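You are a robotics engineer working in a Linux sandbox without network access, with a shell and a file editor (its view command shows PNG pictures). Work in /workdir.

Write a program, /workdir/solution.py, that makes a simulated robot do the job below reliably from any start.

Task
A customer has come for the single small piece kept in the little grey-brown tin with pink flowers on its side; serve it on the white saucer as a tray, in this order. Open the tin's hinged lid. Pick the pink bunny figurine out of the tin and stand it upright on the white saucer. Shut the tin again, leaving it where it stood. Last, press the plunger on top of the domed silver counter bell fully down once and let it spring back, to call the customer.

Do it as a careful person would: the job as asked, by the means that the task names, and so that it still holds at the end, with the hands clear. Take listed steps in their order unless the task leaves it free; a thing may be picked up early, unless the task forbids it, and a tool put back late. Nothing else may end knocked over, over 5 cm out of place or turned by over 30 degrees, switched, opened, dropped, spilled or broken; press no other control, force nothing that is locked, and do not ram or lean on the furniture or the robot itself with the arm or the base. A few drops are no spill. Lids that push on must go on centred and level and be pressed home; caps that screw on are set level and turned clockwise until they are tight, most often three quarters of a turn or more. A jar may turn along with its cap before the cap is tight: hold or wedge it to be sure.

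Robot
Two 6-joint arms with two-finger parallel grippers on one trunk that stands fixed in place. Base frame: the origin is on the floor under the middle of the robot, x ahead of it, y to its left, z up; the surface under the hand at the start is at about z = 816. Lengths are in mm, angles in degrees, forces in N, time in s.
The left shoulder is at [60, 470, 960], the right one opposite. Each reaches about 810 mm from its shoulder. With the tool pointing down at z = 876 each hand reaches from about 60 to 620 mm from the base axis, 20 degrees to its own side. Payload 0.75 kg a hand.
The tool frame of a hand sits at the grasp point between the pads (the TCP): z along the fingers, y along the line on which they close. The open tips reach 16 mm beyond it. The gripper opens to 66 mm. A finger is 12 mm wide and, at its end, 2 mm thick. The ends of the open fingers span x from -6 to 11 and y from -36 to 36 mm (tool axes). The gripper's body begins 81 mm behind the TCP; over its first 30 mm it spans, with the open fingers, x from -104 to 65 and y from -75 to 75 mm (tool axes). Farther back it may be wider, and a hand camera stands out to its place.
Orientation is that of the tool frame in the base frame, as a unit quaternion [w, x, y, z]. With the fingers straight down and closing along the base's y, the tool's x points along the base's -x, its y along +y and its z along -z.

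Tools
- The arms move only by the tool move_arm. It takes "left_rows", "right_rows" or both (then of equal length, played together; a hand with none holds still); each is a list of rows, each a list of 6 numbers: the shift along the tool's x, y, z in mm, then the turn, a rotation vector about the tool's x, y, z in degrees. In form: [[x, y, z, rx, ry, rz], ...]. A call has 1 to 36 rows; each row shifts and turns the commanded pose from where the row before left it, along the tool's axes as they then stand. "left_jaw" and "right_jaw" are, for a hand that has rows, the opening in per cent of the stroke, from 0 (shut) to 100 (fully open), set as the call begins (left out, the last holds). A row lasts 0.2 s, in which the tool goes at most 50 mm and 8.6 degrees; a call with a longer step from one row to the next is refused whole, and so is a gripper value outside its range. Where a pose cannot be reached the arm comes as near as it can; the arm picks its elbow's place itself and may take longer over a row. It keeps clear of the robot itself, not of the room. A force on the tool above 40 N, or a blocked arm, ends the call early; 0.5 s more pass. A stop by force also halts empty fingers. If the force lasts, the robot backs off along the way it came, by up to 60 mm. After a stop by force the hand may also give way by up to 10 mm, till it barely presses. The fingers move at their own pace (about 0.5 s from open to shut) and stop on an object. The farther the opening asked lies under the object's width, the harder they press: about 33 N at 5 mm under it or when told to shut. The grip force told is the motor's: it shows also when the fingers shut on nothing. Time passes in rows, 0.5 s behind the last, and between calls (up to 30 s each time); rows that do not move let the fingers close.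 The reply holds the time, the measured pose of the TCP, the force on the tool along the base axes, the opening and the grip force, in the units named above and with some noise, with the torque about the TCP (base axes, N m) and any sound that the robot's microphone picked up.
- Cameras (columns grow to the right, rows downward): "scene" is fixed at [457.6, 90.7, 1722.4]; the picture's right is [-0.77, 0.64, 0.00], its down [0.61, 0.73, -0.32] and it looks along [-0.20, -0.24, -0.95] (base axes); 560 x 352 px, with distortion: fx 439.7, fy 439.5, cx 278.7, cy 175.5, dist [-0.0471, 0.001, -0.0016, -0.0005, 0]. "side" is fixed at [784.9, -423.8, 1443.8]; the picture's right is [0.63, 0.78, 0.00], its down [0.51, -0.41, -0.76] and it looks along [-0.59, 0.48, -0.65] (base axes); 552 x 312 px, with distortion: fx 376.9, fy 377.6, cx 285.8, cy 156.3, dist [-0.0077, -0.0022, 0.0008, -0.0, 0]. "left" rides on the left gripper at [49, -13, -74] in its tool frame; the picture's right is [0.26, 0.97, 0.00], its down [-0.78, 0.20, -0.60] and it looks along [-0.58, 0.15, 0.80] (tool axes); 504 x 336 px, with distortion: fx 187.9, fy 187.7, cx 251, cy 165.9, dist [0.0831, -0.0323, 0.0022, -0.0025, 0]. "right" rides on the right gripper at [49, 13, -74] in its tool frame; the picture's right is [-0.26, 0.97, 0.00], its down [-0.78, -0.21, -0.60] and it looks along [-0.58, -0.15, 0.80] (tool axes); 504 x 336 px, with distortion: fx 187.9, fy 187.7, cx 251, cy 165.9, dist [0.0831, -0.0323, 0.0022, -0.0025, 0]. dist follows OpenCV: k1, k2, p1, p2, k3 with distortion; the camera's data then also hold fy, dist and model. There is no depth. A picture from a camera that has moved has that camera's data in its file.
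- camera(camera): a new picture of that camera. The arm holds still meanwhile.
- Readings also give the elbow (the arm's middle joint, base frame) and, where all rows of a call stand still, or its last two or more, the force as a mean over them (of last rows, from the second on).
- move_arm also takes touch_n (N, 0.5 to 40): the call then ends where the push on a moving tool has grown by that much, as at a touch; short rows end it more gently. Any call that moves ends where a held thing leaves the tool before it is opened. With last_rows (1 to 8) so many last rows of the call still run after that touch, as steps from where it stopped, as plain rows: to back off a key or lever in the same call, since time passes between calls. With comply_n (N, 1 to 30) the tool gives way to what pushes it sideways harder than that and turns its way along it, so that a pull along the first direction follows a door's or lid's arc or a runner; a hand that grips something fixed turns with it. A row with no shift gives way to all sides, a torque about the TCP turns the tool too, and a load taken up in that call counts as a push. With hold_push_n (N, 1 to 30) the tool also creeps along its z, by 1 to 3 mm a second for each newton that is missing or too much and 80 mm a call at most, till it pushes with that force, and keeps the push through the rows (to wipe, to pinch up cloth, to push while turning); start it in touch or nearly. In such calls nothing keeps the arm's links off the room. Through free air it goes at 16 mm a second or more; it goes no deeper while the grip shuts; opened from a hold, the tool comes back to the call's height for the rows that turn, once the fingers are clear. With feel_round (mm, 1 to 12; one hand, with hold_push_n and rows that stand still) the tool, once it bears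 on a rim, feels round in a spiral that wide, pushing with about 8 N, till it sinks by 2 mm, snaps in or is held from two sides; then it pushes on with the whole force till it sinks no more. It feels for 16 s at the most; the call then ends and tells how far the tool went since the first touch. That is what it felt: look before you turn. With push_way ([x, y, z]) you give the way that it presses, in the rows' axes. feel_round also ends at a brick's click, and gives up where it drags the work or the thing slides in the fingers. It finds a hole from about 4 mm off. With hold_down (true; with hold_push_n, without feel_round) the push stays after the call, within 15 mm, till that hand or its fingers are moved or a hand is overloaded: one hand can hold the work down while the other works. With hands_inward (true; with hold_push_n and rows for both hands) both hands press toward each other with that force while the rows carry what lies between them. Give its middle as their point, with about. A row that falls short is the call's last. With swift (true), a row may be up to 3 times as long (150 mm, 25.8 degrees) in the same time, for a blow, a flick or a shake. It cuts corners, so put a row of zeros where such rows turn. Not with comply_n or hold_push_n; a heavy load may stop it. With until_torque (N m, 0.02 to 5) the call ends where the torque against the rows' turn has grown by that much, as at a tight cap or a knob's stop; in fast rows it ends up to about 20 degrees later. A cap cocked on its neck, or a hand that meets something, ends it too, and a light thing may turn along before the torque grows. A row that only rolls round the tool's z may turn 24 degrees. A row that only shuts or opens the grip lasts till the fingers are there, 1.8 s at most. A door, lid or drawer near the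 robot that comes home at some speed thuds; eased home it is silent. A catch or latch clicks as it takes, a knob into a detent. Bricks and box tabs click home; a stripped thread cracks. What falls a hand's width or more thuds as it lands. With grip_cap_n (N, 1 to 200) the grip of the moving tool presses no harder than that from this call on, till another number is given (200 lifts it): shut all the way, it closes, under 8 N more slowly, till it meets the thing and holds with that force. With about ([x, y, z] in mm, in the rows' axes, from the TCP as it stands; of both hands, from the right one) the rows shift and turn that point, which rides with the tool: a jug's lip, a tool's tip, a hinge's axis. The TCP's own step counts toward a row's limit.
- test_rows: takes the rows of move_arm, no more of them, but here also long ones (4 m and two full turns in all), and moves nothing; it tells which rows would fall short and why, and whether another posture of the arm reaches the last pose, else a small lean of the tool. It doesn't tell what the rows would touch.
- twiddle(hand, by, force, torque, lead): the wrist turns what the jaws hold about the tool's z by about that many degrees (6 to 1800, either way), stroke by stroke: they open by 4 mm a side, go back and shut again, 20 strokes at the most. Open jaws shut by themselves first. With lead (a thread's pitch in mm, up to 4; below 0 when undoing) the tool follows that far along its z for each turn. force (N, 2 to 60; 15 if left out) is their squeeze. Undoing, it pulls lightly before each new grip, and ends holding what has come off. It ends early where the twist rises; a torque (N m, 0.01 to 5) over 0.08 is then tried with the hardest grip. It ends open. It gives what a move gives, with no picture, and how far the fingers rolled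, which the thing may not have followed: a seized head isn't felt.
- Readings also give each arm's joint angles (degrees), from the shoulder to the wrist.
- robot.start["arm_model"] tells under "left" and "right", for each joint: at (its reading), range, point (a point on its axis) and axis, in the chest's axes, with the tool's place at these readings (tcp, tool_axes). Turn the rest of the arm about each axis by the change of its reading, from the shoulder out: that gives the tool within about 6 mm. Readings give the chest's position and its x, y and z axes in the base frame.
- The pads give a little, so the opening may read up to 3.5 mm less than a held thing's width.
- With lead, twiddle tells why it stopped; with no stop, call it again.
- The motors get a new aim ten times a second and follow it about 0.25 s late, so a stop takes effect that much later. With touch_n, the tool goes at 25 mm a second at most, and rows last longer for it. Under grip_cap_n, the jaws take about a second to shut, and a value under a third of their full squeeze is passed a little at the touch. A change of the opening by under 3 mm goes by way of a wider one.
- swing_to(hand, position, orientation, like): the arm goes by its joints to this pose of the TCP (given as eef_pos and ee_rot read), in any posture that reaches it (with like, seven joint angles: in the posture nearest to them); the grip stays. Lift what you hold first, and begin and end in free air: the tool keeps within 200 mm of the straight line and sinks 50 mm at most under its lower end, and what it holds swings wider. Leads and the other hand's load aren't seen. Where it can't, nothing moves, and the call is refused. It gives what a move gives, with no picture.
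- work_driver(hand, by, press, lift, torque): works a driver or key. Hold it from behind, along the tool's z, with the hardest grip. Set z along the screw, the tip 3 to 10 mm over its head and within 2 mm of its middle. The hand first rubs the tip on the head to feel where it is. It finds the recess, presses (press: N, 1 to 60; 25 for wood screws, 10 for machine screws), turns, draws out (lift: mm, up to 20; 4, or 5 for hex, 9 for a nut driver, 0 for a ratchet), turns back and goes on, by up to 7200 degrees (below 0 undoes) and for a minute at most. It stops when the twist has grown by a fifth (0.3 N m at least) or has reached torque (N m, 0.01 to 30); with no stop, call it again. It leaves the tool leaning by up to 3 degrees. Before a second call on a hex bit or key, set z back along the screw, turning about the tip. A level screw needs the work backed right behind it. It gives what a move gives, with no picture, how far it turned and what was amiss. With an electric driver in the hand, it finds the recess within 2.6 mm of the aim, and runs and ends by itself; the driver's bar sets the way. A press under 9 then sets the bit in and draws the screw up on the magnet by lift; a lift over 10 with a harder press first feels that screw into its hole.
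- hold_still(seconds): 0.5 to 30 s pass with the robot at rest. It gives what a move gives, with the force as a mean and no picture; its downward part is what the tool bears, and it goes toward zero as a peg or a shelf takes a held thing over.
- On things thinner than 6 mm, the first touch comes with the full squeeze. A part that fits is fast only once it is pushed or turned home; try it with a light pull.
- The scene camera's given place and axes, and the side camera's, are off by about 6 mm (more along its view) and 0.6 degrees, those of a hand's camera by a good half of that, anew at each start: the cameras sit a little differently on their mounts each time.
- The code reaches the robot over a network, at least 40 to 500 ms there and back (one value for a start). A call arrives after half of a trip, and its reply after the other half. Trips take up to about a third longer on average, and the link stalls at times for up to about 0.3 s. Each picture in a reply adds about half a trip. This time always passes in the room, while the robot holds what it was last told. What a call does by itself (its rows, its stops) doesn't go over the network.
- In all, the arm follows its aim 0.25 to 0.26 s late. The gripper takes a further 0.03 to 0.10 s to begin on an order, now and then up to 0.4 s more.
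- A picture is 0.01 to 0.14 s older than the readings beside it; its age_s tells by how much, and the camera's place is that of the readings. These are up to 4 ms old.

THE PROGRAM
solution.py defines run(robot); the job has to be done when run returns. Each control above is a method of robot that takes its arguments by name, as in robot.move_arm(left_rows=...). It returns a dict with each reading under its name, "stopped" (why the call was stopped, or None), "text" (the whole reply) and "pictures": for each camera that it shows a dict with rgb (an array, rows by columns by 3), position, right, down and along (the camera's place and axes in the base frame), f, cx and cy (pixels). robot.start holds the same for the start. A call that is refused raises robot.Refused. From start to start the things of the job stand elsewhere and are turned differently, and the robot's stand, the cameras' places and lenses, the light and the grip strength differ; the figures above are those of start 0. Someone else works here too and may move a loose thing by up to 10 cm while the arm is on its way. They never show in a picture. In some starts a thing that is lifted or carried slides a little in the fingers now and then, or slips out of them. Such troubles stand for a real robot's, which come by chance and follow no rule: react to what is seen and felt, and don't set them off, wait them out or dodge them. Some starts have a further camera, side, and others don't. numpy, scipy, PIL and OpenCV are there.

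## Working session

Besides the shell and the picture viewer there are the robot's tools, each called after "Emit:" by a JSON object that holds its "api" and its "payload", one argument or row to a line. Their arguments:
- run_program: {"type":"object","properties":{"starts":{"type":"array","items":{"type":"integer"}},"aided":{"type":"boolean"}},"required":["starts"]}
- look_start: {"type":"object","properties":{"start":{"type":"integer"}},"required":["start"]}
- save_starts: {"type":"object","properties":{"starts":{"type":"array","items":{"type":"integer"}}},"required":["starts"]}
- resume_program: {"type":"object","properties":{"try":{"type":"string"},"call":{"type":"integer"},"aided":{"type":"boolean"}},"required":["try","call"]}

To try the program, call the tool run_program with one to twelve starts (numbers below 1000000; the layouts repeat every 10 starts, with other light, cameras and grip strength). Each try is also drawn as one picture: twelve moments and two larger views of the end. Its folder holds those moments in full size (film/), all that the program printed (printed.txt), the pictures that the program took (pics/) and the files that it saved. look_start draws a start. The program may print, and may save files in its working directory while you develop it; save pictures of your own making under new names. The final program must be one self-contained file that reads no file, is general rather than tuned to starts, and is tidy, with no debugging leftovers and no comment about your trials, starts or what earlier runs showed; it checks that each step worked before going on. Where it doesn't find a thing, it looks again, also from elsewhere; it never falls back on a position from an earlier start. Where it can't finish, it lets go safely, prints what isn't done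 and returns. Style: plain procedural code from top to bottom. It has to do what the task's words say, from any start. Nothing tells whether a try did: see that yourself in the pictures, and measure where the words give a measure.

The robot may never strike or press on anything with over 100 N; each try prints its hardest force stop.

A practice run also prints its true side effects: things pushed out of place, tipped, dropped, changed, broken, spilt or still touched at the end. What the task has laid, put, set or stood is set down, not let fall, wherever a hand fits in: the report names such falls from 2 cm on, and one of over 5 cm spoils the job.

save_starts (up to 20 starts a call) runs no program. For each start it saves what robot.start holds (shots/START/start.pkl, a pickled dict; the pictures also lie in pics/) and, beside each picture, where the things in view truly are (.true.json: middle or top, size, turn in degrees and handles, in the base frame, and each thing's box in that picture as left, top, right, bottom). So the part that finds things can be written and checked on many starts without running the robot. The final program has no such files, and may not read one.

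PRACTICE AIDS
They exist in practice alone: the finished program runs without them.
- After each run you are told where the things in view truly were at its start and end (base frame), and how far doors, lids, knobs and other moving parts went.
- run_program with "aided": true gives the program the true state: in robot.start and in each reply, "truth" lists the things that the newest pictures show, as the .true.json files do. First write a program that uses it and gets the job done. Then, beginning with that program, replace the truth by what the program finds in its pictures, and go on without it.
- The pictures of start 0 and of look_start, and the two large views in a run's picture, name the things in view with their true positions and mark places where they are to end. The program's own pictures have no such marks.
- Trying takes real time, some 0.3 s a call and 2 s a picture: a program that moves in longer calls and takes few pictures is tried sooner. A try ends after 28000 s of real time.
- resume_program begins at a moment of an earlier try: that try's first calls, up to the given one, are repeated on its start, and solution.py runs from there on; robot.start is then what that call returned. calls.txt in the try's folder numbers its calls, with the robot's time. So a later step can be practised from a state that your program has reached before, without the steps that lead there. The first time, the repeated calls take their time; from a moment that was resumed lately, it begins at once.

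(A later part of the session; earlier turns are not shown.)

```bash
cd /workdir && cat parts/40_lid.py parts/50_bunny.py parts/60_bell.py parts/dev.py
```

```text
# ---------------------------------------------------------------- the lid

LID_SHUT, LID_AJAR, LID_OPEN = 2.5, 24.0, 89.0      # degrees up to which it is shut, from which it is ajar and open


def tin_model(tin):
    return SHUT_TIN if tin[6] < LID_SHUT else OPEN_TIN


def round_hinge(point, degrees):
    return HINGE + turn(Y, degrees) @ (point - HINGE)


def astride(arm, lean):
    """The fingers closing across the tin, the hand leaning over the tin's end that is nearer to the arm."""
    return turn(X, -lean * arm['side']) @ turn(Z, -90 * arm['side']) @ DOWN


def pinch_pose(arm, tin, lean, lid, back=0.0):
    point = np.array([0, 25 * arm['side'], TIN_RIM + 4 + back]) - back * 0.5 * astride(arm, lean)[:, 2]
    return on_thing(tin, round_hinge(point, lid), turn(Y, lid) @ astride(arm, lean), TIP_FRONT)


def plan_pinch(world):
    """The arm, its lean and the angle to which it can lift the lid."""
    for lean in range(40, 65, 2):
        angle = max(30, 42 - 0.7 * (lean - 40))
        for arm in world['arms']:
            if all(reaches(arm, *pinch_pose(arm, world['tin'], lean, *stage)) for stage in ((0, 55), (angle, 22))):
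                return arm, lean, angle
    raise Trouble('no arm reaches the lid')


def lift_lid(world, arm, lean, angle):
    """Pinches the lid and lifts it far enough for a finger to get under its edge."""
    tin, model = world['tin'], tin_model(world['tin'])
    for back, speed, within in ((55, 30, 25), (18, 12, 12), (4, 6, 8)):
        go(arm, *pinch_pose(arm, tin, lean, tin[6], back), speed, gap=STROKE)
        tin = look(world, arm, model, within)
    go(arm, *pinch_pose(arm, tin, lean, tin[6]), 6, within=1.5)
    grip(arm, 12)
    if not 35 < arm['gap'] < 45:
        raise Trouble('the fingers missed the lid')
    first = [pinch_pose(arm, tin, lean, lid) for lid in np.linspace(tin[6], tin[6] + 12, 9)]
    lead(arm, first[1:])
    lifted = locate(arm, hand_view(arm), OPEN_TIN, tin + [0, 0, 0, 0, 0, 0, 12], resting=False)
    if lifted is None or lifted[6] < tin[6] + 5:
        lead(arm, first[::-1])
        raise Trouble('the lid did not come up')
    lead(arm, [pinch_pose(arm, tin, lean, lid) for lid in np.linspace(tin[6] + 12, angle, 16)[1:]])
    world['tin'] = np.r_[tin[:6], angle]
    let_go(arm, 58)
    go(arm, *pinch_pose(arm, tin, lean, angle, 22), 10)


def push_pose(tin, lid, clear=0.0):
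    edge = round_hinge(np.array([-TIN_HALF[0], 0, TIN_RIM + 0.7]), lid)
    return on_thing(tin, edge + clear * np.array([-0.85, 0, 0.3]), pitched(45), FINGER_BACK)


def push_lid_open(world, arm):
    """Swings the lid back with the backs of the fingers under its front edge."""
    go(arm, *push_pose(world['tin'], world['tin'][6], 50), gap=46)
    tin = look(world, arm, OPEN_TIN)
    go(arm, *push_pose(tin, tin[6], 10), 8, within=2.5)
    lead(arm, [push_pose(tin, lid) for lid in np.linspace(tin[6], 97, 24)])
    world['tin'] = np.r_[tin[:6], 96]
    go(arm, *push_pose(tin, 97, 35), 10)


def open_tin(world):
    """Each of the four steps does what is to be done next, and gives True once it finds its part of the job done."""
    arm, _ = find(world, OPEN_TIN, plan_pinch(world)[0] if world['tin'][6] < LID_AJAR else None)
    if world['tin'][6] > LID_OPEN:
        return True
    if world['tin'][6] > LID_AJAR:
        push_lid_open(world, arm)
    elif plan_pinch(world)[0] is arm:
        lift_lid(world, *plan_pinch(world))
    return False


def shut_pose(arm, tin, lean, lid, up=0.0):
    """The tip of the far finger on the lid's top; beyond a right angle it stands off behind the lid."""
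    point = round_hinge(np.array([-9, 0, TIN_TOP]), min(lid, 90)) + 0.55 * max(0, lid - 90) * X + up * Z
    return on_thing(tin, point - 25 * X, astride(arm, lean), TIP_FRONT)


def plan_shutting(world):
    for lean in range(36, 65, 2):
        for arm in world['arms']:
            if reaches(arm, *shut_pose(arm, world['tin'], lean, 130, 45)):
                return arm, lean
    raise Trouble('no arm reaches behind the lid')


def shut_tin(world):
    arm, _ = find(world, OPEN_TIN, plan_shutting(world)[0])
    if world['tin'][6] < LID_SHUT:
        return True
    planned, lean = plan_shutting(world)
    if planned is arm:
        behind = world['tin'][6] + 30
        go(arm, *shut_pose(arm, world['tin'], lean, behind, 45), gap=50)
        tin = look(world, arm, OPEN_TIN, 20)
        go(arm, *shut_pose(arm, tin, lean, behind), 8, within=3)
        for lids in np.split(np.r_[np.arange(behind, 12, -4), np.arange(12, -6, -1.2)], [5,8,12,18]):  # DEV
            lead(arm, [shut_pose(arm, tin, lean, lid) for lid in lids]); hand_view(arm)  # DEV
        world['tin'] = np.r_[tin[:6], 0]
        go(arm, *shut_pose(arm, tin, lean, 0, 35), 10)
    return False


# ---------------------------------------------------------------- seeing the bunny

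def ground(world, point):
    """The height of what lies under this point: the saucer or the counter."""
    return TABLE + np.interp(length(point[:2] - world['saucer'][:2]), SAUCER_RADII, SAUCER_HEIGHTS)


def over_tin(world, point):
    return bool(np.all(np.abs(seen_from(world['tin'], point)[:2]) < TIN_HALF + 4))


def upright(pose):
    return length(pose[3:5]) < 20


def fit_bunny(view, model, starts, spread):
    """The best fit from any of these poses, and its support."""
    information, fits = np.diag(1 / np.array(spread, float) ** 2), []
    for start in starts:
        numbers, _, support = fit_edges(view, lambda n: (*model['shape'](n, view['t']), view['R'], view['t']),
                                        start[:6], start[:6], information)
        surprise = (numbers - start[:6]) @ information @ (numbers - start[:6])
        fits.append((np.r_[numbers, 0], support - 0.01 * max(0, surprise - 8)))
    return max(fits, key=lambda fit: fit[1])


def likeliest(view, model, poses, radius, step, count):
    return [pose for pose, _ in sorted((search(view, model, [p], radius, step) for p in poses), key=lambda r: -r[1])[:count]]


def bunny_in_tin(world, view):
    """The pose of the bunny if it stands in the tin."""
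    tin, (a, b) = world['tin'], TIN_HALF - TIN_WALL - 1
    mouth = np.array([point_of(tin, [x, y, TIN_RIM]) for x in (-a, a) for y in (-b, b)])
    view = dict(view, free=view['free'] & (covered_by(view, pixels_of(view, mouth)) > 0))
    poses = [np.r_[point_of(tin, [2, y, TIN_FLOOR]), 0, 0, tin[5] + t, 0] for y in range(-30, 31, 6) for t in (-40, 0, 40)]
    pose, support = fit_bunny(view, BUNNY_IN_TIN, likeliest(view, BUNNY_IN_TIN, poses, 4, 2, 3), (3, 3, 1, 2, 2, 20))
    print('   bunny in tin', np.round(pose, 1), 'support %.2f' % support)  # DEV
    return pose if support > 0.65 else None


def peach_spots(world, view):
    """The places of the patches that have the bunny's colour and about its size, the likeliest first."""
    hue = -np.diff(np.log(view['rgb']), axis=2)
    hue -= np.median(hue[view['free']], 0)
    likeness = np.linalg.norm((hue - [0.17, 0.12]) / [0.09, 0.09], axis=2)
    body = np.array([point_of(world['tin'], [x, y, z]) for x in (-21, 21) for y in (-54, 54) for z in (0, TIN_RIM)])
    mask = (likeness < 1) & view['free'] & (covered_by(view, pixels_of(view, body)) == 0)
    mask = cv2.morphologyEx(mask.astype(np.uint8), cv2.MORPH_OPEN, np.ones((3, 3), np.uint8))
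    count, labels, stats, middles = cv2.connectedComponentsWithStats(mask)
    picture, spots = view['picture'], []
    for label in range(1, count):
        ray = view['R'] @ np.r_[(middles[label] - [picture['cx'], picture['cy']]) / picture['f'], 1]
        depth = (TABLE + 20 - view['t'][2]) / min(ray[2], -1e-3)
        place, area = view['t'] + depth * ray, stats[label, 4] * (depth / picture['f']) ** 2
        if 200 < area < 4000 and 150 < place[0] < 750 and abs(place[1]) < 600:
            spots.append((likeness[labels == label].mean() + 0.3 * abs(np.log(area / 1100)), place))
    return [place for _, place in sorted(spots, key=lambda spot: spot[0])]


def bunny_at(world, view, place):
    """The pose of the bunny if it stands or lies on the line of sight to this place."""
    def resting(R, height):
        middle = view['t'] + (place - view['t']) * (ground(world, place) + height - view['t'][2]) / (place - view['t'])[2]
        return pose_of(middle - R @ BUNNY_MIDDLE, R)

    standing = [resting(turn(Z, heading), BUNNY_MIDDLE[2]) for heading in range(0, 360, 20)]
    lying = [resting(turn(Z, heading) @ turn(Y, 90) @ turn(Z, roll), 13) for heading in range(0, 360, 15) for roll in range(0, 360, 45)]
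    fits = (fit_bunny(view, BUNNY, likeliest(view, BUNNY, standing, 10, 2, 3), (6, 6, 2.5, 2, 2, 20)),
            fit_bunny(view, BUNNY, likeliest(view, BUNNY, lying, 10, 2, 6), (8, 8, 3, 12, 12, 25)))
    print('   bunny at', *[(np.round(f[0], 1).tolist(), round(f[1], 2)) for f in fits])  # DEV
    pose, support = max(fits, key=lambda fit: fit[1])
    return pose if support > 0.75 else None


def bunny_near(world, view, place, radius):
    for spot in sorted(peach_spots(world, view), key=lambda spot: length(spot - place))[:3]:
        pose = bunny_at(world, view, spot) if length((spot - place)[:2]) < radius else None
        if pose is not None:
            return pose
    return None


def bunny_places(world):
    """Where to look for the bunny: where it was last, in the tin, where the fixed cameras suggest, all over the counter."""
    if world['bunny'] is not None:
        yield point_of(world['bunny'], BUNNY_MIDDLE)
    yield world['tin'][:3]
    for view in fixed_views(world):
        yield from peach_spots(world, view)[:3]
    for lookout in [world['saucer'], *LOOKOUTS]:
        yield lookout[:3]


def find_bunny(world):
    """Gives the arm that has found the bunny and has it in view."""
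    for place in bunny_places(world):
        if over_tin(world, place):
            arm, view = find(world, OPEN_TIN, plan_tin_grasp(world)[0])
            pose = bunny_in_tin(world, view)
        else:
            arm, pose = take_turn(world, world['arms'][0 if place[1] > 60 else 1]), None
            for distance, radius in ((130, 200), (70, 40)):
                if not can_view(arm, place):
                    break
                view = view_from(arm, np.r_[place[:2], TABLE + 30], 0, distance)
                if length(place[:2] - world['saucer'][:2]) < 100:
                    saucer = locate(arm, view, SAUCER, world['saucer'], widely=True)
                    world['saucer'] = world['saucer'] if saucer is None else saucer
                pose = bunny_near(world, view, place, radius)
                if pose is None:
                    break
                place = point_of(pose, BUNNY_MIDDLE)
        if pose is not None:
            world['bunny'] = pose
            return arm
    raise Trouble('the bunny is not to be found')


# ---------------------------------------------------------------- picking up the bunny

def take_hold(world, arm):
    grip(arm, 20)
    if not 18 < arm['gap'] < 39:
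        raise Trouble('the fingers missed the bunny')
    origin, R = frame(world['bunny'])
    arm['load'] = arm['R'].T @ (origin - arm['p']), arm['R'].T @ R


def held_pose(arm, load):
    return pose_of(arm['p'] + arm['R'] @ load[0], arm['R'] @ load[1])


def tin_grasp(arm, tin, point, least=0):
    """The fingertips at this point of the tin, clear of its front wall and of the open lid, rolled as the reach asks."""
    for roll in range(least, 30):
        p, R = on_thing(tin, point, turn(X, -roll * arm['side']) @ pitched(15), TIP_MIDDLE)
        if reaches(arm, p, R):
            return p, R, roll
    return p, R, np.inf


def plan_tin_grasp(world):
    """The arm that reaches into the tin, the right one if it can, and its roll."""
    rolls = [tin_grasp(arm, world['tin'], np.array([6.5, 0, 40]))[2] for arm in world['arms']]
    best = 1 if rolls[1] <= max(10, rolls[0]) else 0
    if rolls[best] > 18:
        raise Trouble('no arm reaches into the tin')
    return world['arms'][best], rolls[best]


def pick_from_tin(world, arm, roll):
    def above(height):
        return tin_grasp(arm, world['tin'], np.array([6.5, aside, height]), roll)[:2]

    aside = seen_from(world['tin'], world['bunny'][:3])[1]
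    go(arm, *above(TIN_RIM + 28), gap=48)
    look(world, arm, OPEN_TIN)
    bunny = bunny_in_tin(world, arm['view'])
    if bunny is None:
        raise Trouble('the bunny does not stand in the tin')
    in_tin = seen_from(world['tin'], bunny[:3])
    aside, room = in_tin[1], TIN_HALF[1] - TIN_WALL - abs(in_tin[1])
    gap = np.clip(2 * (room - 20), 41, 48)
    depth = np.clip(2 * (room - gap / 2 - 2), 17, 32)
    go(arm, *above(TIN_RIM + 8), 6, within=2, gap=gap)
    look(world, arm, OPEN_TIN, 5)
    world['bunny'] = np.r_[point_of(world['tin'], in_tin), bunny[3:]]
    go(arm, *above(TIN_RIM - depth), 5, within=2)
    hand_view(arm)  # DEV
    take_hold(world, arm)
    hand_view(arm)  # DEV
    lead(arm, [above(height) for height in np.arange(TIN_RIM - depth + 1, 2 * TIN_RIM - depth + 7, 3.5)])


def clearance(world, p, R, gap):
    """How far the hand in this pose stays from the tin and the bell, and its body from the counter."""
    body = np.array([[x, y, z] for x in np.linspace(-104, 65, 6) for y in np.linspace(-75, 75, 6) for z in (-81, -111)])
    points = np.vstack([body] + [finger_corners(gap + 4, side, back) for side in (1, -1) for back in (20, 45, 70)]) @ R.T + p
    to_tin = np.abs(seen_from(world['tin'], points) - [9, 0, 0]) - [30, TIN_HALF[1], 102]
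    to_bell = np.maximum(np.linalg.norm((points - world['bell'][:3])[:, :2], axis=1) - 44, points[:, 2] - TABLE - PLUNGER_TOP)
    return min(to_tin.max(1).min(), to_bell.min(), points[:len(body), 2].min() - TABLE - 15)


def grasps(world, bunny):
    """The tool's poses for taking the bunny from the counter or the saucer, the better ones first.

    A standing bunny is held by its ears, a lying one by its head and from the head's side, so that it can be stood up.
    """
    origin, axes = frame(bunny)
    if upright(bunny):
        heading = (bunny[5] + 90) % 180 - 90
        for pitch, roll in ((15, 0), (30, 0), (0, 0), (15, 12), (15, -12), (42, 0), (30, 12), (30, -12), (-15, 0)):
            for flip in (0, 180):
                R = turn(Z, heading + flip) @ turn(X, roll) @ pitched(pitch)
                yield origin + 28 * Z - R @ (TIP_MIDDLE - 4 * Z), R
    else:
        head, heading = point_of(bunny, BUNNY_HEAD), np.degrees(np.arctan2(axes[1, 2], axes[0, 2]))
        for pitch, flip in ((-38, 0), (-28, 0), (0, 0), (0, 180), (15, 0), (-15, 180), (30, 0)):
            R = turn(Z, heading + flip) @ pitched(pitch)
            floor = max(ground(world, head + side * R[:, 1]) for side in (-20, 20))
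            depth = np.clip(head[2] - floor - 4, 3, 8)
            yield head + R[:, 2] * depth / -R[2, 2] - R @ TIP_MIDDLE, R


def plan_grasp(world, arms):
    """The first of the arms that can take the bunny from the counter or the saucer, and the number of its grasp."""
    for room in (12, 0):
        for arm in arms:
            for number, (p, R) in enumerate(grasps(world, world['bunny'])):
                if reaches(arm, p, R) and reaches(arm, p + 50 * Z, R) and clearance(world, p, R, 54) > room:
                    return arm, number
    raise Trouble('no arm can get at the bunny')


def pick_from_counter(world, arm, number):
    rise(arm)
    p, R = list(grasps(world, world['bunny']))[number]
    go(arm, *leaned(arm, np.r_[p[:2], SAFE_HEIGHT], R), gap=54)
    for up in (48, 30):
        go(arm, p + up * Z, R, 12, within=3)
        bunny = bunny_near(world, hand_view(arm), point_of(world['bunny'], BUNNY_MIDDLE), 40)
        if bunny is None or length(frame(bunny)[1][:, 2] - frame(world['bunny'])[1][:, 2]) > 0.4:
            raise Trouble('the bunny is not as it was')
        world['bunny'] = bunny
        p, R = min(grasps(world, bunny), key=lambda grasp: length(turn_vector(grasp[1] @ R.T)))
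    go(arm, p, R, 6, within=2.5)
    hand_view(arm)  # DEV
    take_hold(world, arm)
    hand_view(arm)  # DEV
    go(arm, p + 35 * Z, R, 8)


# ---------------------------------------------------------------- setting down the bunny

def set_down_pose(load, place, R):
    """The tool's pose with axes R in which the bunny rests at this place, on its foot if it is upright."""
    axes = R @ load[1]
    middle = np.zeros(3) if axes[2, 2] > 0.9 else axes @ BUNNY_MIDDLE - 13 * Z
    return place - middle - R @ load[0], R


def plan_set_down(world, arm, R, load, place, standing=True):
    """The tool's axes for standing the bunny at this place, or for laying it there with its head toward the arm."""
    if standing:
        R = righting(R @ load[1]) @ R
        heading = -np.degrees(np.arctan2(-R[0, 1], R[1, 1]))
    else:
        head, way = (R @ load[1])[:, 2], arm['points'][1] - place
        heading = np.degrees(np.arctan2(way[1], way[0]) - np.arctan2(head[1], head[0]))
    for change in sorted(range(-180, 180, 15), key=abs)[:24 if standing else 7]:
        p, turned = set_down_pose(load, place, turn(Z, heading + change) @ R)
        if reaches(arm, p, turned) and reaches(arm, p + 35 * Z, turned) and clearance(world, p, turned, 54) > 8:
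            return turned
    return None


def saucer_well(world):
    return world['saucer'][:3] + SAUCER_HEIGHTS[0] * Z


def bare_spot(world):
    """A bare place on the counter at which one hand can leave the bunny for the other."""
    view = next(fixed_views(world))
    xs, ys = np.arange(240, 620, 5), np.arange(-250, 250, 5)
    grid = np.array([[[x, y, TABLE] for y in ys] for x in xs])
    pixels = pixels_of(view, grid)
    tones, away = pixel_values(view['tone'], pixels), np.linalg.norm((grid - world['tin'][:3])[..., :2], axis=2)
    bare = np.all(np.abs(tones - np.median(tones[(away > 65) & (away < 110)], 0)) < [0.25, 0.06], axis=2)
    bare &= pixel_values(view['free'], pixels) & (away > 55)
    room = 5 * cv2.distanceTransform(np.pad(bare, 1).astype(np.uint8), cv2.DIST_L2, 5)[1:-1, 1:-1]
    for index in np.argsort(0.1 * away - np.minimum(room, 55), axis=None):
        place = grid.reshape(-1, 3)[index]
        if room.flat[index] > 30 and all(reaches(arm, place + 80 * Z, pitched(15)) for arm in world['arms']):
            return place
    raise Trouble('there is no bare place on the counter that both arms reach')


def carry(world, arm, place, R):
    """Takes the bunny to just above this place, low but clear of the tin and the bell."""
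    def foot():
        return held_pose(arm, arm['load'])[:3]

    p, R = set_down_pose(arm['load'], place + 28 * Z, R)
    if over_tin(world, foot()):
        aside = seen_from(world['tin'], place)[1]
        way_out = point_of(world['tin'], [-10, np.sign(aside) * 100, 0] if abs(aside) > 100 else [-65, aside / 2, 0])
        go(arm, *leaned(arm, arm['p'] + (way_out - foot()) * [1, 1, 0], arm['R']), 15, pivot=TIP_MIDDLE)
    way = [(arm['p'] + share * (p - arm['p']), arm['R'] if share < 0.5 else R) for share in np.linspace(0.2, 0.8, 7)]
    if min(clearance(world, *pose, 40) for pose in way) < 5 or length(turn_vector(R @ arm['R'].T)) > 100:
        rise(arm)
        go(arm, *leaned(arm, np.r_[p[:2], SAFE_HEIGHT], R), 22)
    go(arm, p, R, 15, pivot=TIP_MIDDLE)


def see_load(arm, view):
    """Notes how the bunny now sits in the fingers."""
    pose = held_pose(arm, arm['load'])
    starts = [pose - [0, 0, sunk, 0, 0, 0, 0] for sunk in (0, 5, 10)]
    starts += likeliest(view, BUNNY, starts, 6, 2, 1)
    pose, support = fit_bunny(view, BUNNY, starts, (3, 3, 4, 8, 8, 12))
    print('   held', np.round(held_pose(arm, arm['load']), 1), '->', np.round(pose, 1), 'support %.2f' % support)  # DEV
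    if support > 0.75:
        origin, R = frame(pose)
        arm['load'] = arm['R'].T @ (origin - arm['p']), arm['R'].T @ R


def release_bunny(world, arm):
    world['bunny'] = held_pose(arm, arm['load'])
    let_go(arm, 54)
    go(arm, *leaned(arm, arm['p'] + 45 * Z - 8 * arm['R'][:, 2], arm['R']), 8)


def set_down(world, arm, spot):
    """Puts the bunny in the middle of the saucer, or on the spot if one is given."""
    def plan():
        place = saucer_well(world) if spot is None else spot
        for standing in (True, False):
            R = plan_set_down(world, arm, arm['R'], arm['load'], place, standing)
            if R is not None:
                return place, R
        raise Trouble('the hand cannot get to where the bunny is to go')

    carry(world, arm, *plan())
    for up in (14, 5):
        if spot is None:
            look(world, arm, SAUCER, 30)
        see_load(arm, arm['view'] if spot is None else hand_view(arm))
        place, R = plan()
        go(arm, *set_down_pose(arm['load'], place + up * Z, R), 6, within=4, pivot=TIP_MIDDLE)
    if not feel_down(arm, 18):
        raise Trouble('the bunny does not come to rest')
    hand_view(arm)  # DEV
    release_bunny(world, arm)


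def served(world):
    return upright(world['bunny']) and length((world['bunny'] - world['saucer'])[:2]) < 18


def pick_bunny(world, looking):
    """Picks up the bunny; gives the arm, and a spot for handing over if that arm does not reach the saucer."""
    in_tin = over_tin(world, world['bunny'][:3])
    arms = sorted(world['arms'], key=lambda arm: length(arm['points'][1] - world['saucer'][:3]))
    arm, way = plan_tin_grasp(world) if in_tin else plan_grasp(world, arms)
    spot = None if leans_within(arm, saucer_well(world) + 75 * Z) else bare_spot(world)
    take_turn(world, arm)
    if in_tin:
        if arm is not looking or spot is not None:
            find(world, OPEN_TIN, arm)
        pick_from_tin(world, arm, way)
    else:
        pick_from_counter(world, arm, way)
    return arm, spot


def leans_within(arm, point):
    return reaches(arm, point, pitched(15))


def serve_bunny(world):
    arm, spot = holder(world), None
    if arm is None:
        looking = find_bunny(world)
        if served(world):
            return True
    else:
        find(world, SAUCER, arm)
        spot = None if leans_within(arm, saucer_well(world) + 75 * Z) else bare_spot(world)
    try:
        if arm is None:
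            arm, spot = pick_bunny(world, looking)
        set_down(world, arm, spot)
    except Trouble:
        for arm in world['arms']:
            if arm['gap'] < 15:
                world['bunny'] = pose_of(arm['p'] - BUNNY_MIDDLE, np.eye(3))
        raise
    return False


# ---------------------------------------------------------------- the bell

def ring_bell(world):
    arm, _ = find(world, BELL)
    R = leaned(arm, world['bell'][:3] + (PLUNGER_TOP + 50) * Z, DOWN, TIP_MIDDLE)[1]
    for up, speed in ((40, 20), (14, 10)):
        go(arm, world['bell'][:3] + (PLUNGER_TOP + up) * Z - R @ TIP_MIDDLE, R, speed, gap=3)
        look(world, arm, BELL)
    top = world['bell'][:3] + PLUNGER_TOP * Z - R @ TIP_MIDDLE
    go(arm, top + 7 * Z, R, 4, within=1.5)
    hand_view(arm)  # DEV
    heard = go(arm, top - (PLUNGER_TRAVEL + 4) * Z, R, 4)
    bottomed = feel_down(arm, 6)
    depth = top[2] - arm['p'][2]
    print('pressed', (top - arm['p']).round(1), bottomed)  # DEV
    hand_view(arm)  # DEV
    go(arm, top + 35 * Z, R, 10)
    if not (bottomed and ('heard' in heard or abs(depth - PLUNGER_TRAVEL) < 3)):
        raise Trouble('the plunger did not go down')
    return True


# ---------------------------------------------------------------- the job

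STEPS = ((open_tin, 'opening the tin'), (serve_bunny, 'standing the bunny on the saucer'),
         (shut_tin, 'shutting the tin'), (ring_bell, 'ringing the bell'))


def back_off(world):
    """Frees the hands that do not carry the bunny from whatever they are at, and lifts them clear."""
    for arm in world['arms']:
        if arm['load'] is None and arm['p'][2] < SAFE_HEIGHT - 20:
            let_go(arm, np.clip(arm['gap'] + 14, 0, STROKE) if 15 < arm['gap'] < 45 else min(max(arm['gap'], 0), STROKE))
            go(arm, *leaned(arm, arm['p'] - 25 * arm['R'][:, 2], arm['R']), 8)
            rise(arm)


def persist(world, step):
    """Goes on with a step till it is done, or has met with trouble too often."""
    troubles = 0
    for _ in range(16):
        try:
            if troubles:
                back_off(world)
            if step(world):
                return True
        except (Trouble, world['robot'].Refused) as trouble:
            print(f'Trouble: {trouble}.')
            troubles += 1
            if troubles == 6:
                break
    return False


def withdraw(world):
    for arm in world['arms']:
        park(arm)


def run(robot):
    world = {'robot': robot, 'arms': [make_arm(robot, 'left'), make_arm(robot, 'right')], 'bunny': None}
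    view = next(fixed_views(world))
    for thing in (SHUT_TIN, SAUCER, BELL):
        world[thing['name']] = survey(view, thing)
    for number, (step, _) in enumerate(STEPS):
        print('==', step.__name__)  # DEV
        if not persist(world, step):
            print('Not done:', ', '.join(words for _, words in STEPS[number:]) + '.')
            break
    withdraw(world)

import pickle, builtins, traceback
LOG = open('log.txt', 'w')
def print(*a):
    builtins.print(*a, file=LOG, flush=True)
    if str(a[0]).startswith(('Trouble', 'Not done')): builtins.print(str(CALLS[0]), ' '.join(map(str, a))[:150])
np.set_printoptions(suppress=True, precision=1, linewidth=200)
CALLS = [0]
class Logged:
    def __init__(s, robot):
        s.robot = robot; s.start = robot.start; s.Refused = robot.Refused; s.T = {}; s.n = 0
    def camera(s, camera):
        r = s.robot.camera(camera=camera); s.n += 1; CALLS[0] = s.n
        for t in r.get('truth', []): s.T[t['name']] = t
        t = s.T; f = lambda k: '%d,%d,%d' % tuple(t[k]['centre']) + ('' if k in ('saucer', 'counter bell') else '/%s/%s' % (t[k].get('yaw'), t[k].get('tilt'))) if k in t else None
        print(s.n, 'PIC', camera, *(('lid', t.get('floral tin lid', {}).get('now'), 'tin', f('floral tin'), 'bunny', f('pink bunny figurine'), 'saucer', f('saucer'), 'bell', f('counter bell'), t.get('bell plunger', {}).get('now')) if t else ()))
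        return r
    def move_arm(s, **k):
        r = s.robot.move_arm(**k); s.n += 1; CALLS[0] = s.n; h = 'left' if 'left_rows' in k else 'right'
        extra = [l for l in r['text'].split('\n') if not any(l.startswith(x) for x in ('time', 'left_', 'right_', 'chest', 'left joints', 'right joints', 'stopped'))]
        print(s.n, h[0], 't%.0f' % r['time'], len(k[h+'_rows']), np.array(r[h+'_eef_pos']), 'F', np.array(r[h+'_ft_force']).round(), 'gap', r[h+'_finger_gap'], r[h+'_gripper_force'], r['stopped'] or '', extra or '')
        return r
    def __getattr__(s, k): return getattr(s.robot, k)
_hand_view = hand_view
VIEWS = []
def hand_view(arm):
    v = _hand_view(arm); VIEWS.append({'n': arm['robot'].n, 'arm': {k: np.copy(x) if isinstance(x, np.ndarray) else x for k, x in arm.items() if k not in ('robot', 'view')}, 'picture': v['picture'], 'free': v['free'], 'truth': dict(arm['robot'].T), 'fits': [], 'world': {k: x for k, x in WORLD[0].items() if k not in ('robot', 'arms')}}); return v
WORLD = [{}]
_persist = persist
def persist(world, step):
    WORLD[0] = world; return _persist(world, step)
_locate = locate
def locate(arm, view, thing, pose, *a, **k):
    p = _locate(arm, view, thing, pose, *a, **k); VIEWS[-1]['fits'].append((thing['name'], thing['lid'], pose, p, view['R'], view['t'], k)); return p
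_fit_bunny = fit_bunny
def fit_bunny(view, model, starts, spread):
    r = _fit_bunny(view, model, starts, spread); VIEWS[-1]['fits'].append(('bunny', False, r[0], r[0] if r[1] > .75 else None, view['R'], view['t'], r[1])); return r
_follow = follow
def follow(arm, poses, gap, rest, **k):
    q0 = arm['q'].copy(); r = _follow(arm, poses, gap, rest, **k)
    if len(poses): print('      miss', arm['p'] - poses[-1][0], 'joints', (arm['q'] - arm['goal']), 'moved', arm['q'] - q0)
    return r
_run = run
def run(robot):
    try: _run(Logged(robot))
    finally: pickle.dump(VIEWS, open('views.pkl', 'wb'))
```

Emit:
{"api": "run_program", "payload": {
  "starts": [0,1],
  "aided": true
}}

```text
start 0: the program ran to its end; ended at 666 s after 252 calls; force stops 0; side effects: none; picture: runs/013_start0/film.png
truly, at the start (base frame, mm): floral tin lid middle [420.0, -50.0, 884.0], turned to -0.0 degrees (shut 0.0, open 100.0); saucer middle [326.0, -228.0, 826.0], turned 171.0 degrees; bell plunger middle [380.0, 120.0, 873.0], slid to -0.0 (shut 0.0, open 6.0); counter bell middle [380.0, 120.0, 839.0], turned -90.0 degrees; floral tin middle [419.0, -50.0, 846.0], turned -90.0 degrees; rubber price stamp middle [540.0, -190.0, 855.0], turned -90.0 degrees; pad of price tickets middle [555.0, -300.0, 821.0], turned -90.0 degrees; ink pad middle [544.0, -445.0, 823.0], turned -90.0 degrees; tag drawer middle [397.0, 42.0, 706.0], slid to 0.0 (shut 0.0, open 340.0); piggy bank middle [618.0, 104.0, 874.0], turned -70.0 degrees; dip dish middle [580.0, -70.0, 831.0], turned -90.0 degrees; ball of wrapping paper middle [680.0, -184.0, 830.0]; ink pad lid middle [616.0, -445.0, 819.0], turned to 180.0 degrees (shut 0.0, open 180.0)
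truly, at the end (base frame, mm): floral tin lid middle [415.0, -76.0, 884.0], turned to -0.0 degrees (shut 0.0, open 100.0); pink bunny figurine middle [325.0, -225.0, 850.0], turned -92.0 degrees; saucer middle [326.0, -228.0, 826.0], turned 171.0 degrees; bell plunger middle [380.0, 120.0, 873.0], slid to -0.0 (shut 0.0, open 6.0); ink pad middle [544.0, -445.0, 823.0], turned -90.0 degrees; sponge middle [560.0, -570.0, 832.0]; cloth drawer middle [397.0, -562.0, 706.0], slid to 0.0 (shut 0.0, open 340.0); pad of price tickets middle [555.0, -300.0, 821.0], turned -90.0 degrees; ink pad lid middle [616.0, -445.0, 819.0], turned to 180.0 degrees (shut 0.0, open 180.0); counter bell middle [380.0, 120.0, 839.0], turned -90.0 degrees
truly, parts that move: floral tin lid turns from 0 (shut) to 100 (open) degrees: -0 at the start, -0 to 100 on the way, -0 at the end; bell plunger slides from 0 (shut) to 6 (open) mm: -0 at the start, -0 to 6 on the way, -0 at the end; tag drawer slides from 0 (shut) to 340 (open) mm: 0 at the start, 0 to 0 on the way, 0 at the end; ink pad lid turns from 0 (shut) to 180 (open) degrees: 180 at the start, 180 to 180 on the way, 180 at the end; cloth drawer slides from 0 (shut) to 340 (open) mm: 0 at the start, 0 to 0 on the way, 0 at the end; kitchen scale tare button slides from 0 (shut) to 2 (open) mm: -0 at the start, -0 to -0 on the way, -0 at the end
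9 Trouble: the tin is not where it was.
22 Trouble: the tin has been moved.
66 Trouble: the tin is not where it was.

start 1: the program ran to its end; ended at 1077 s after 481 calls; force stops 0; side effects: none; picture: runs/013_start1/film.png
truly, at the start (base frame, mm): floral tin lid middle [470.0, 50.0, 884.0], turned to -0.0 degrees (shut 0.0, open 100.0); saucer middle [409.0, -228.0, 826.0], turned -4.0 degrees; bell plunger middle [430.0, 220.0, 873.0], slid to -0.0 (shut 0.0, open 6.0); counter bell middle [430.0, 220.0, 839.0], turned -90.0 degrees; floral tin middle [469.0, 50.0, 846.0], turned -90.0 degrees; rubber price stamp middle [590.0, -90.0, 855.0], turned -90.0 degrees; tag drawer middle [447.0, 142.0, 706.0], slid to 0.0 (shut 0.0, open 340.0); piggy bank middle [668.0, 204.0, 874.0], turned -70.0 degrees; pad of price tickets middle [605.0, -200.0, 821.0], turned -90.0 degrees; dip dish middle [630.0, 30.0, 831.0], turned -90.0 degrees; ink pad middle [594.0, -345.0, 823.0], turned -90.0 degrees; coin middle [735.0, 80.0, 817.0], turned -90.0 degrees
truly, at the end (base frame, mm): floral tin lid middle [486.0, 80.0, 884.0], turned to -0.0 degrees (shut 0.0, open 100.0); pink bunny figurine middle [409.0, -225.0, 850.0], turned -88.0 degrees; saucer middle [409.0, -228.0, 826.0], turned -4.0 degrees; bell plunger middle [431.0, 220.0, 873.0], slid to -0.0 (shut 0.0, open 6.0); counter bell middle [431.0, 220.0, 839.0], turned -90.0 degrees; cloth drawer middle [447.0, -462.0, 706.0], slid to 0.0 (shut 0.0, open 340.0); sponge middle [610.0, -470.0, 832.0]; ink pad middle [594.0, -345.0, 823.0], turned -90.0 degrees
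truly, parts that move: floral tin lid turns from 0 (shut) to 100 (open) degrees: -0 at the start, -0 to 94.3 on the way, -0 at the end; bell plunger slides from 0 (shut) to 6 (open) mm: -0 at the start, -0 to 6 on the way, -0 at the end; tag drawer slides from 0 (shut) to 340 (open) mm: 0 at the start, 0 to 0 on the way, 0 at the end; cloth drawer slides from 0 (shut) to 340 (open) mm: 0 at the start, 0 to 0 on the way, 0 at the end; ink pad lid turns from 0 (shut) to 180 (open) degrees: 180 at the start, 180 to 180 on the way, 180 at the end; kitchen scale tare button slides from 0 (shut) to 2 (open) mm: -0 at the start, -0 to -0 on the way, -0 at the end
```

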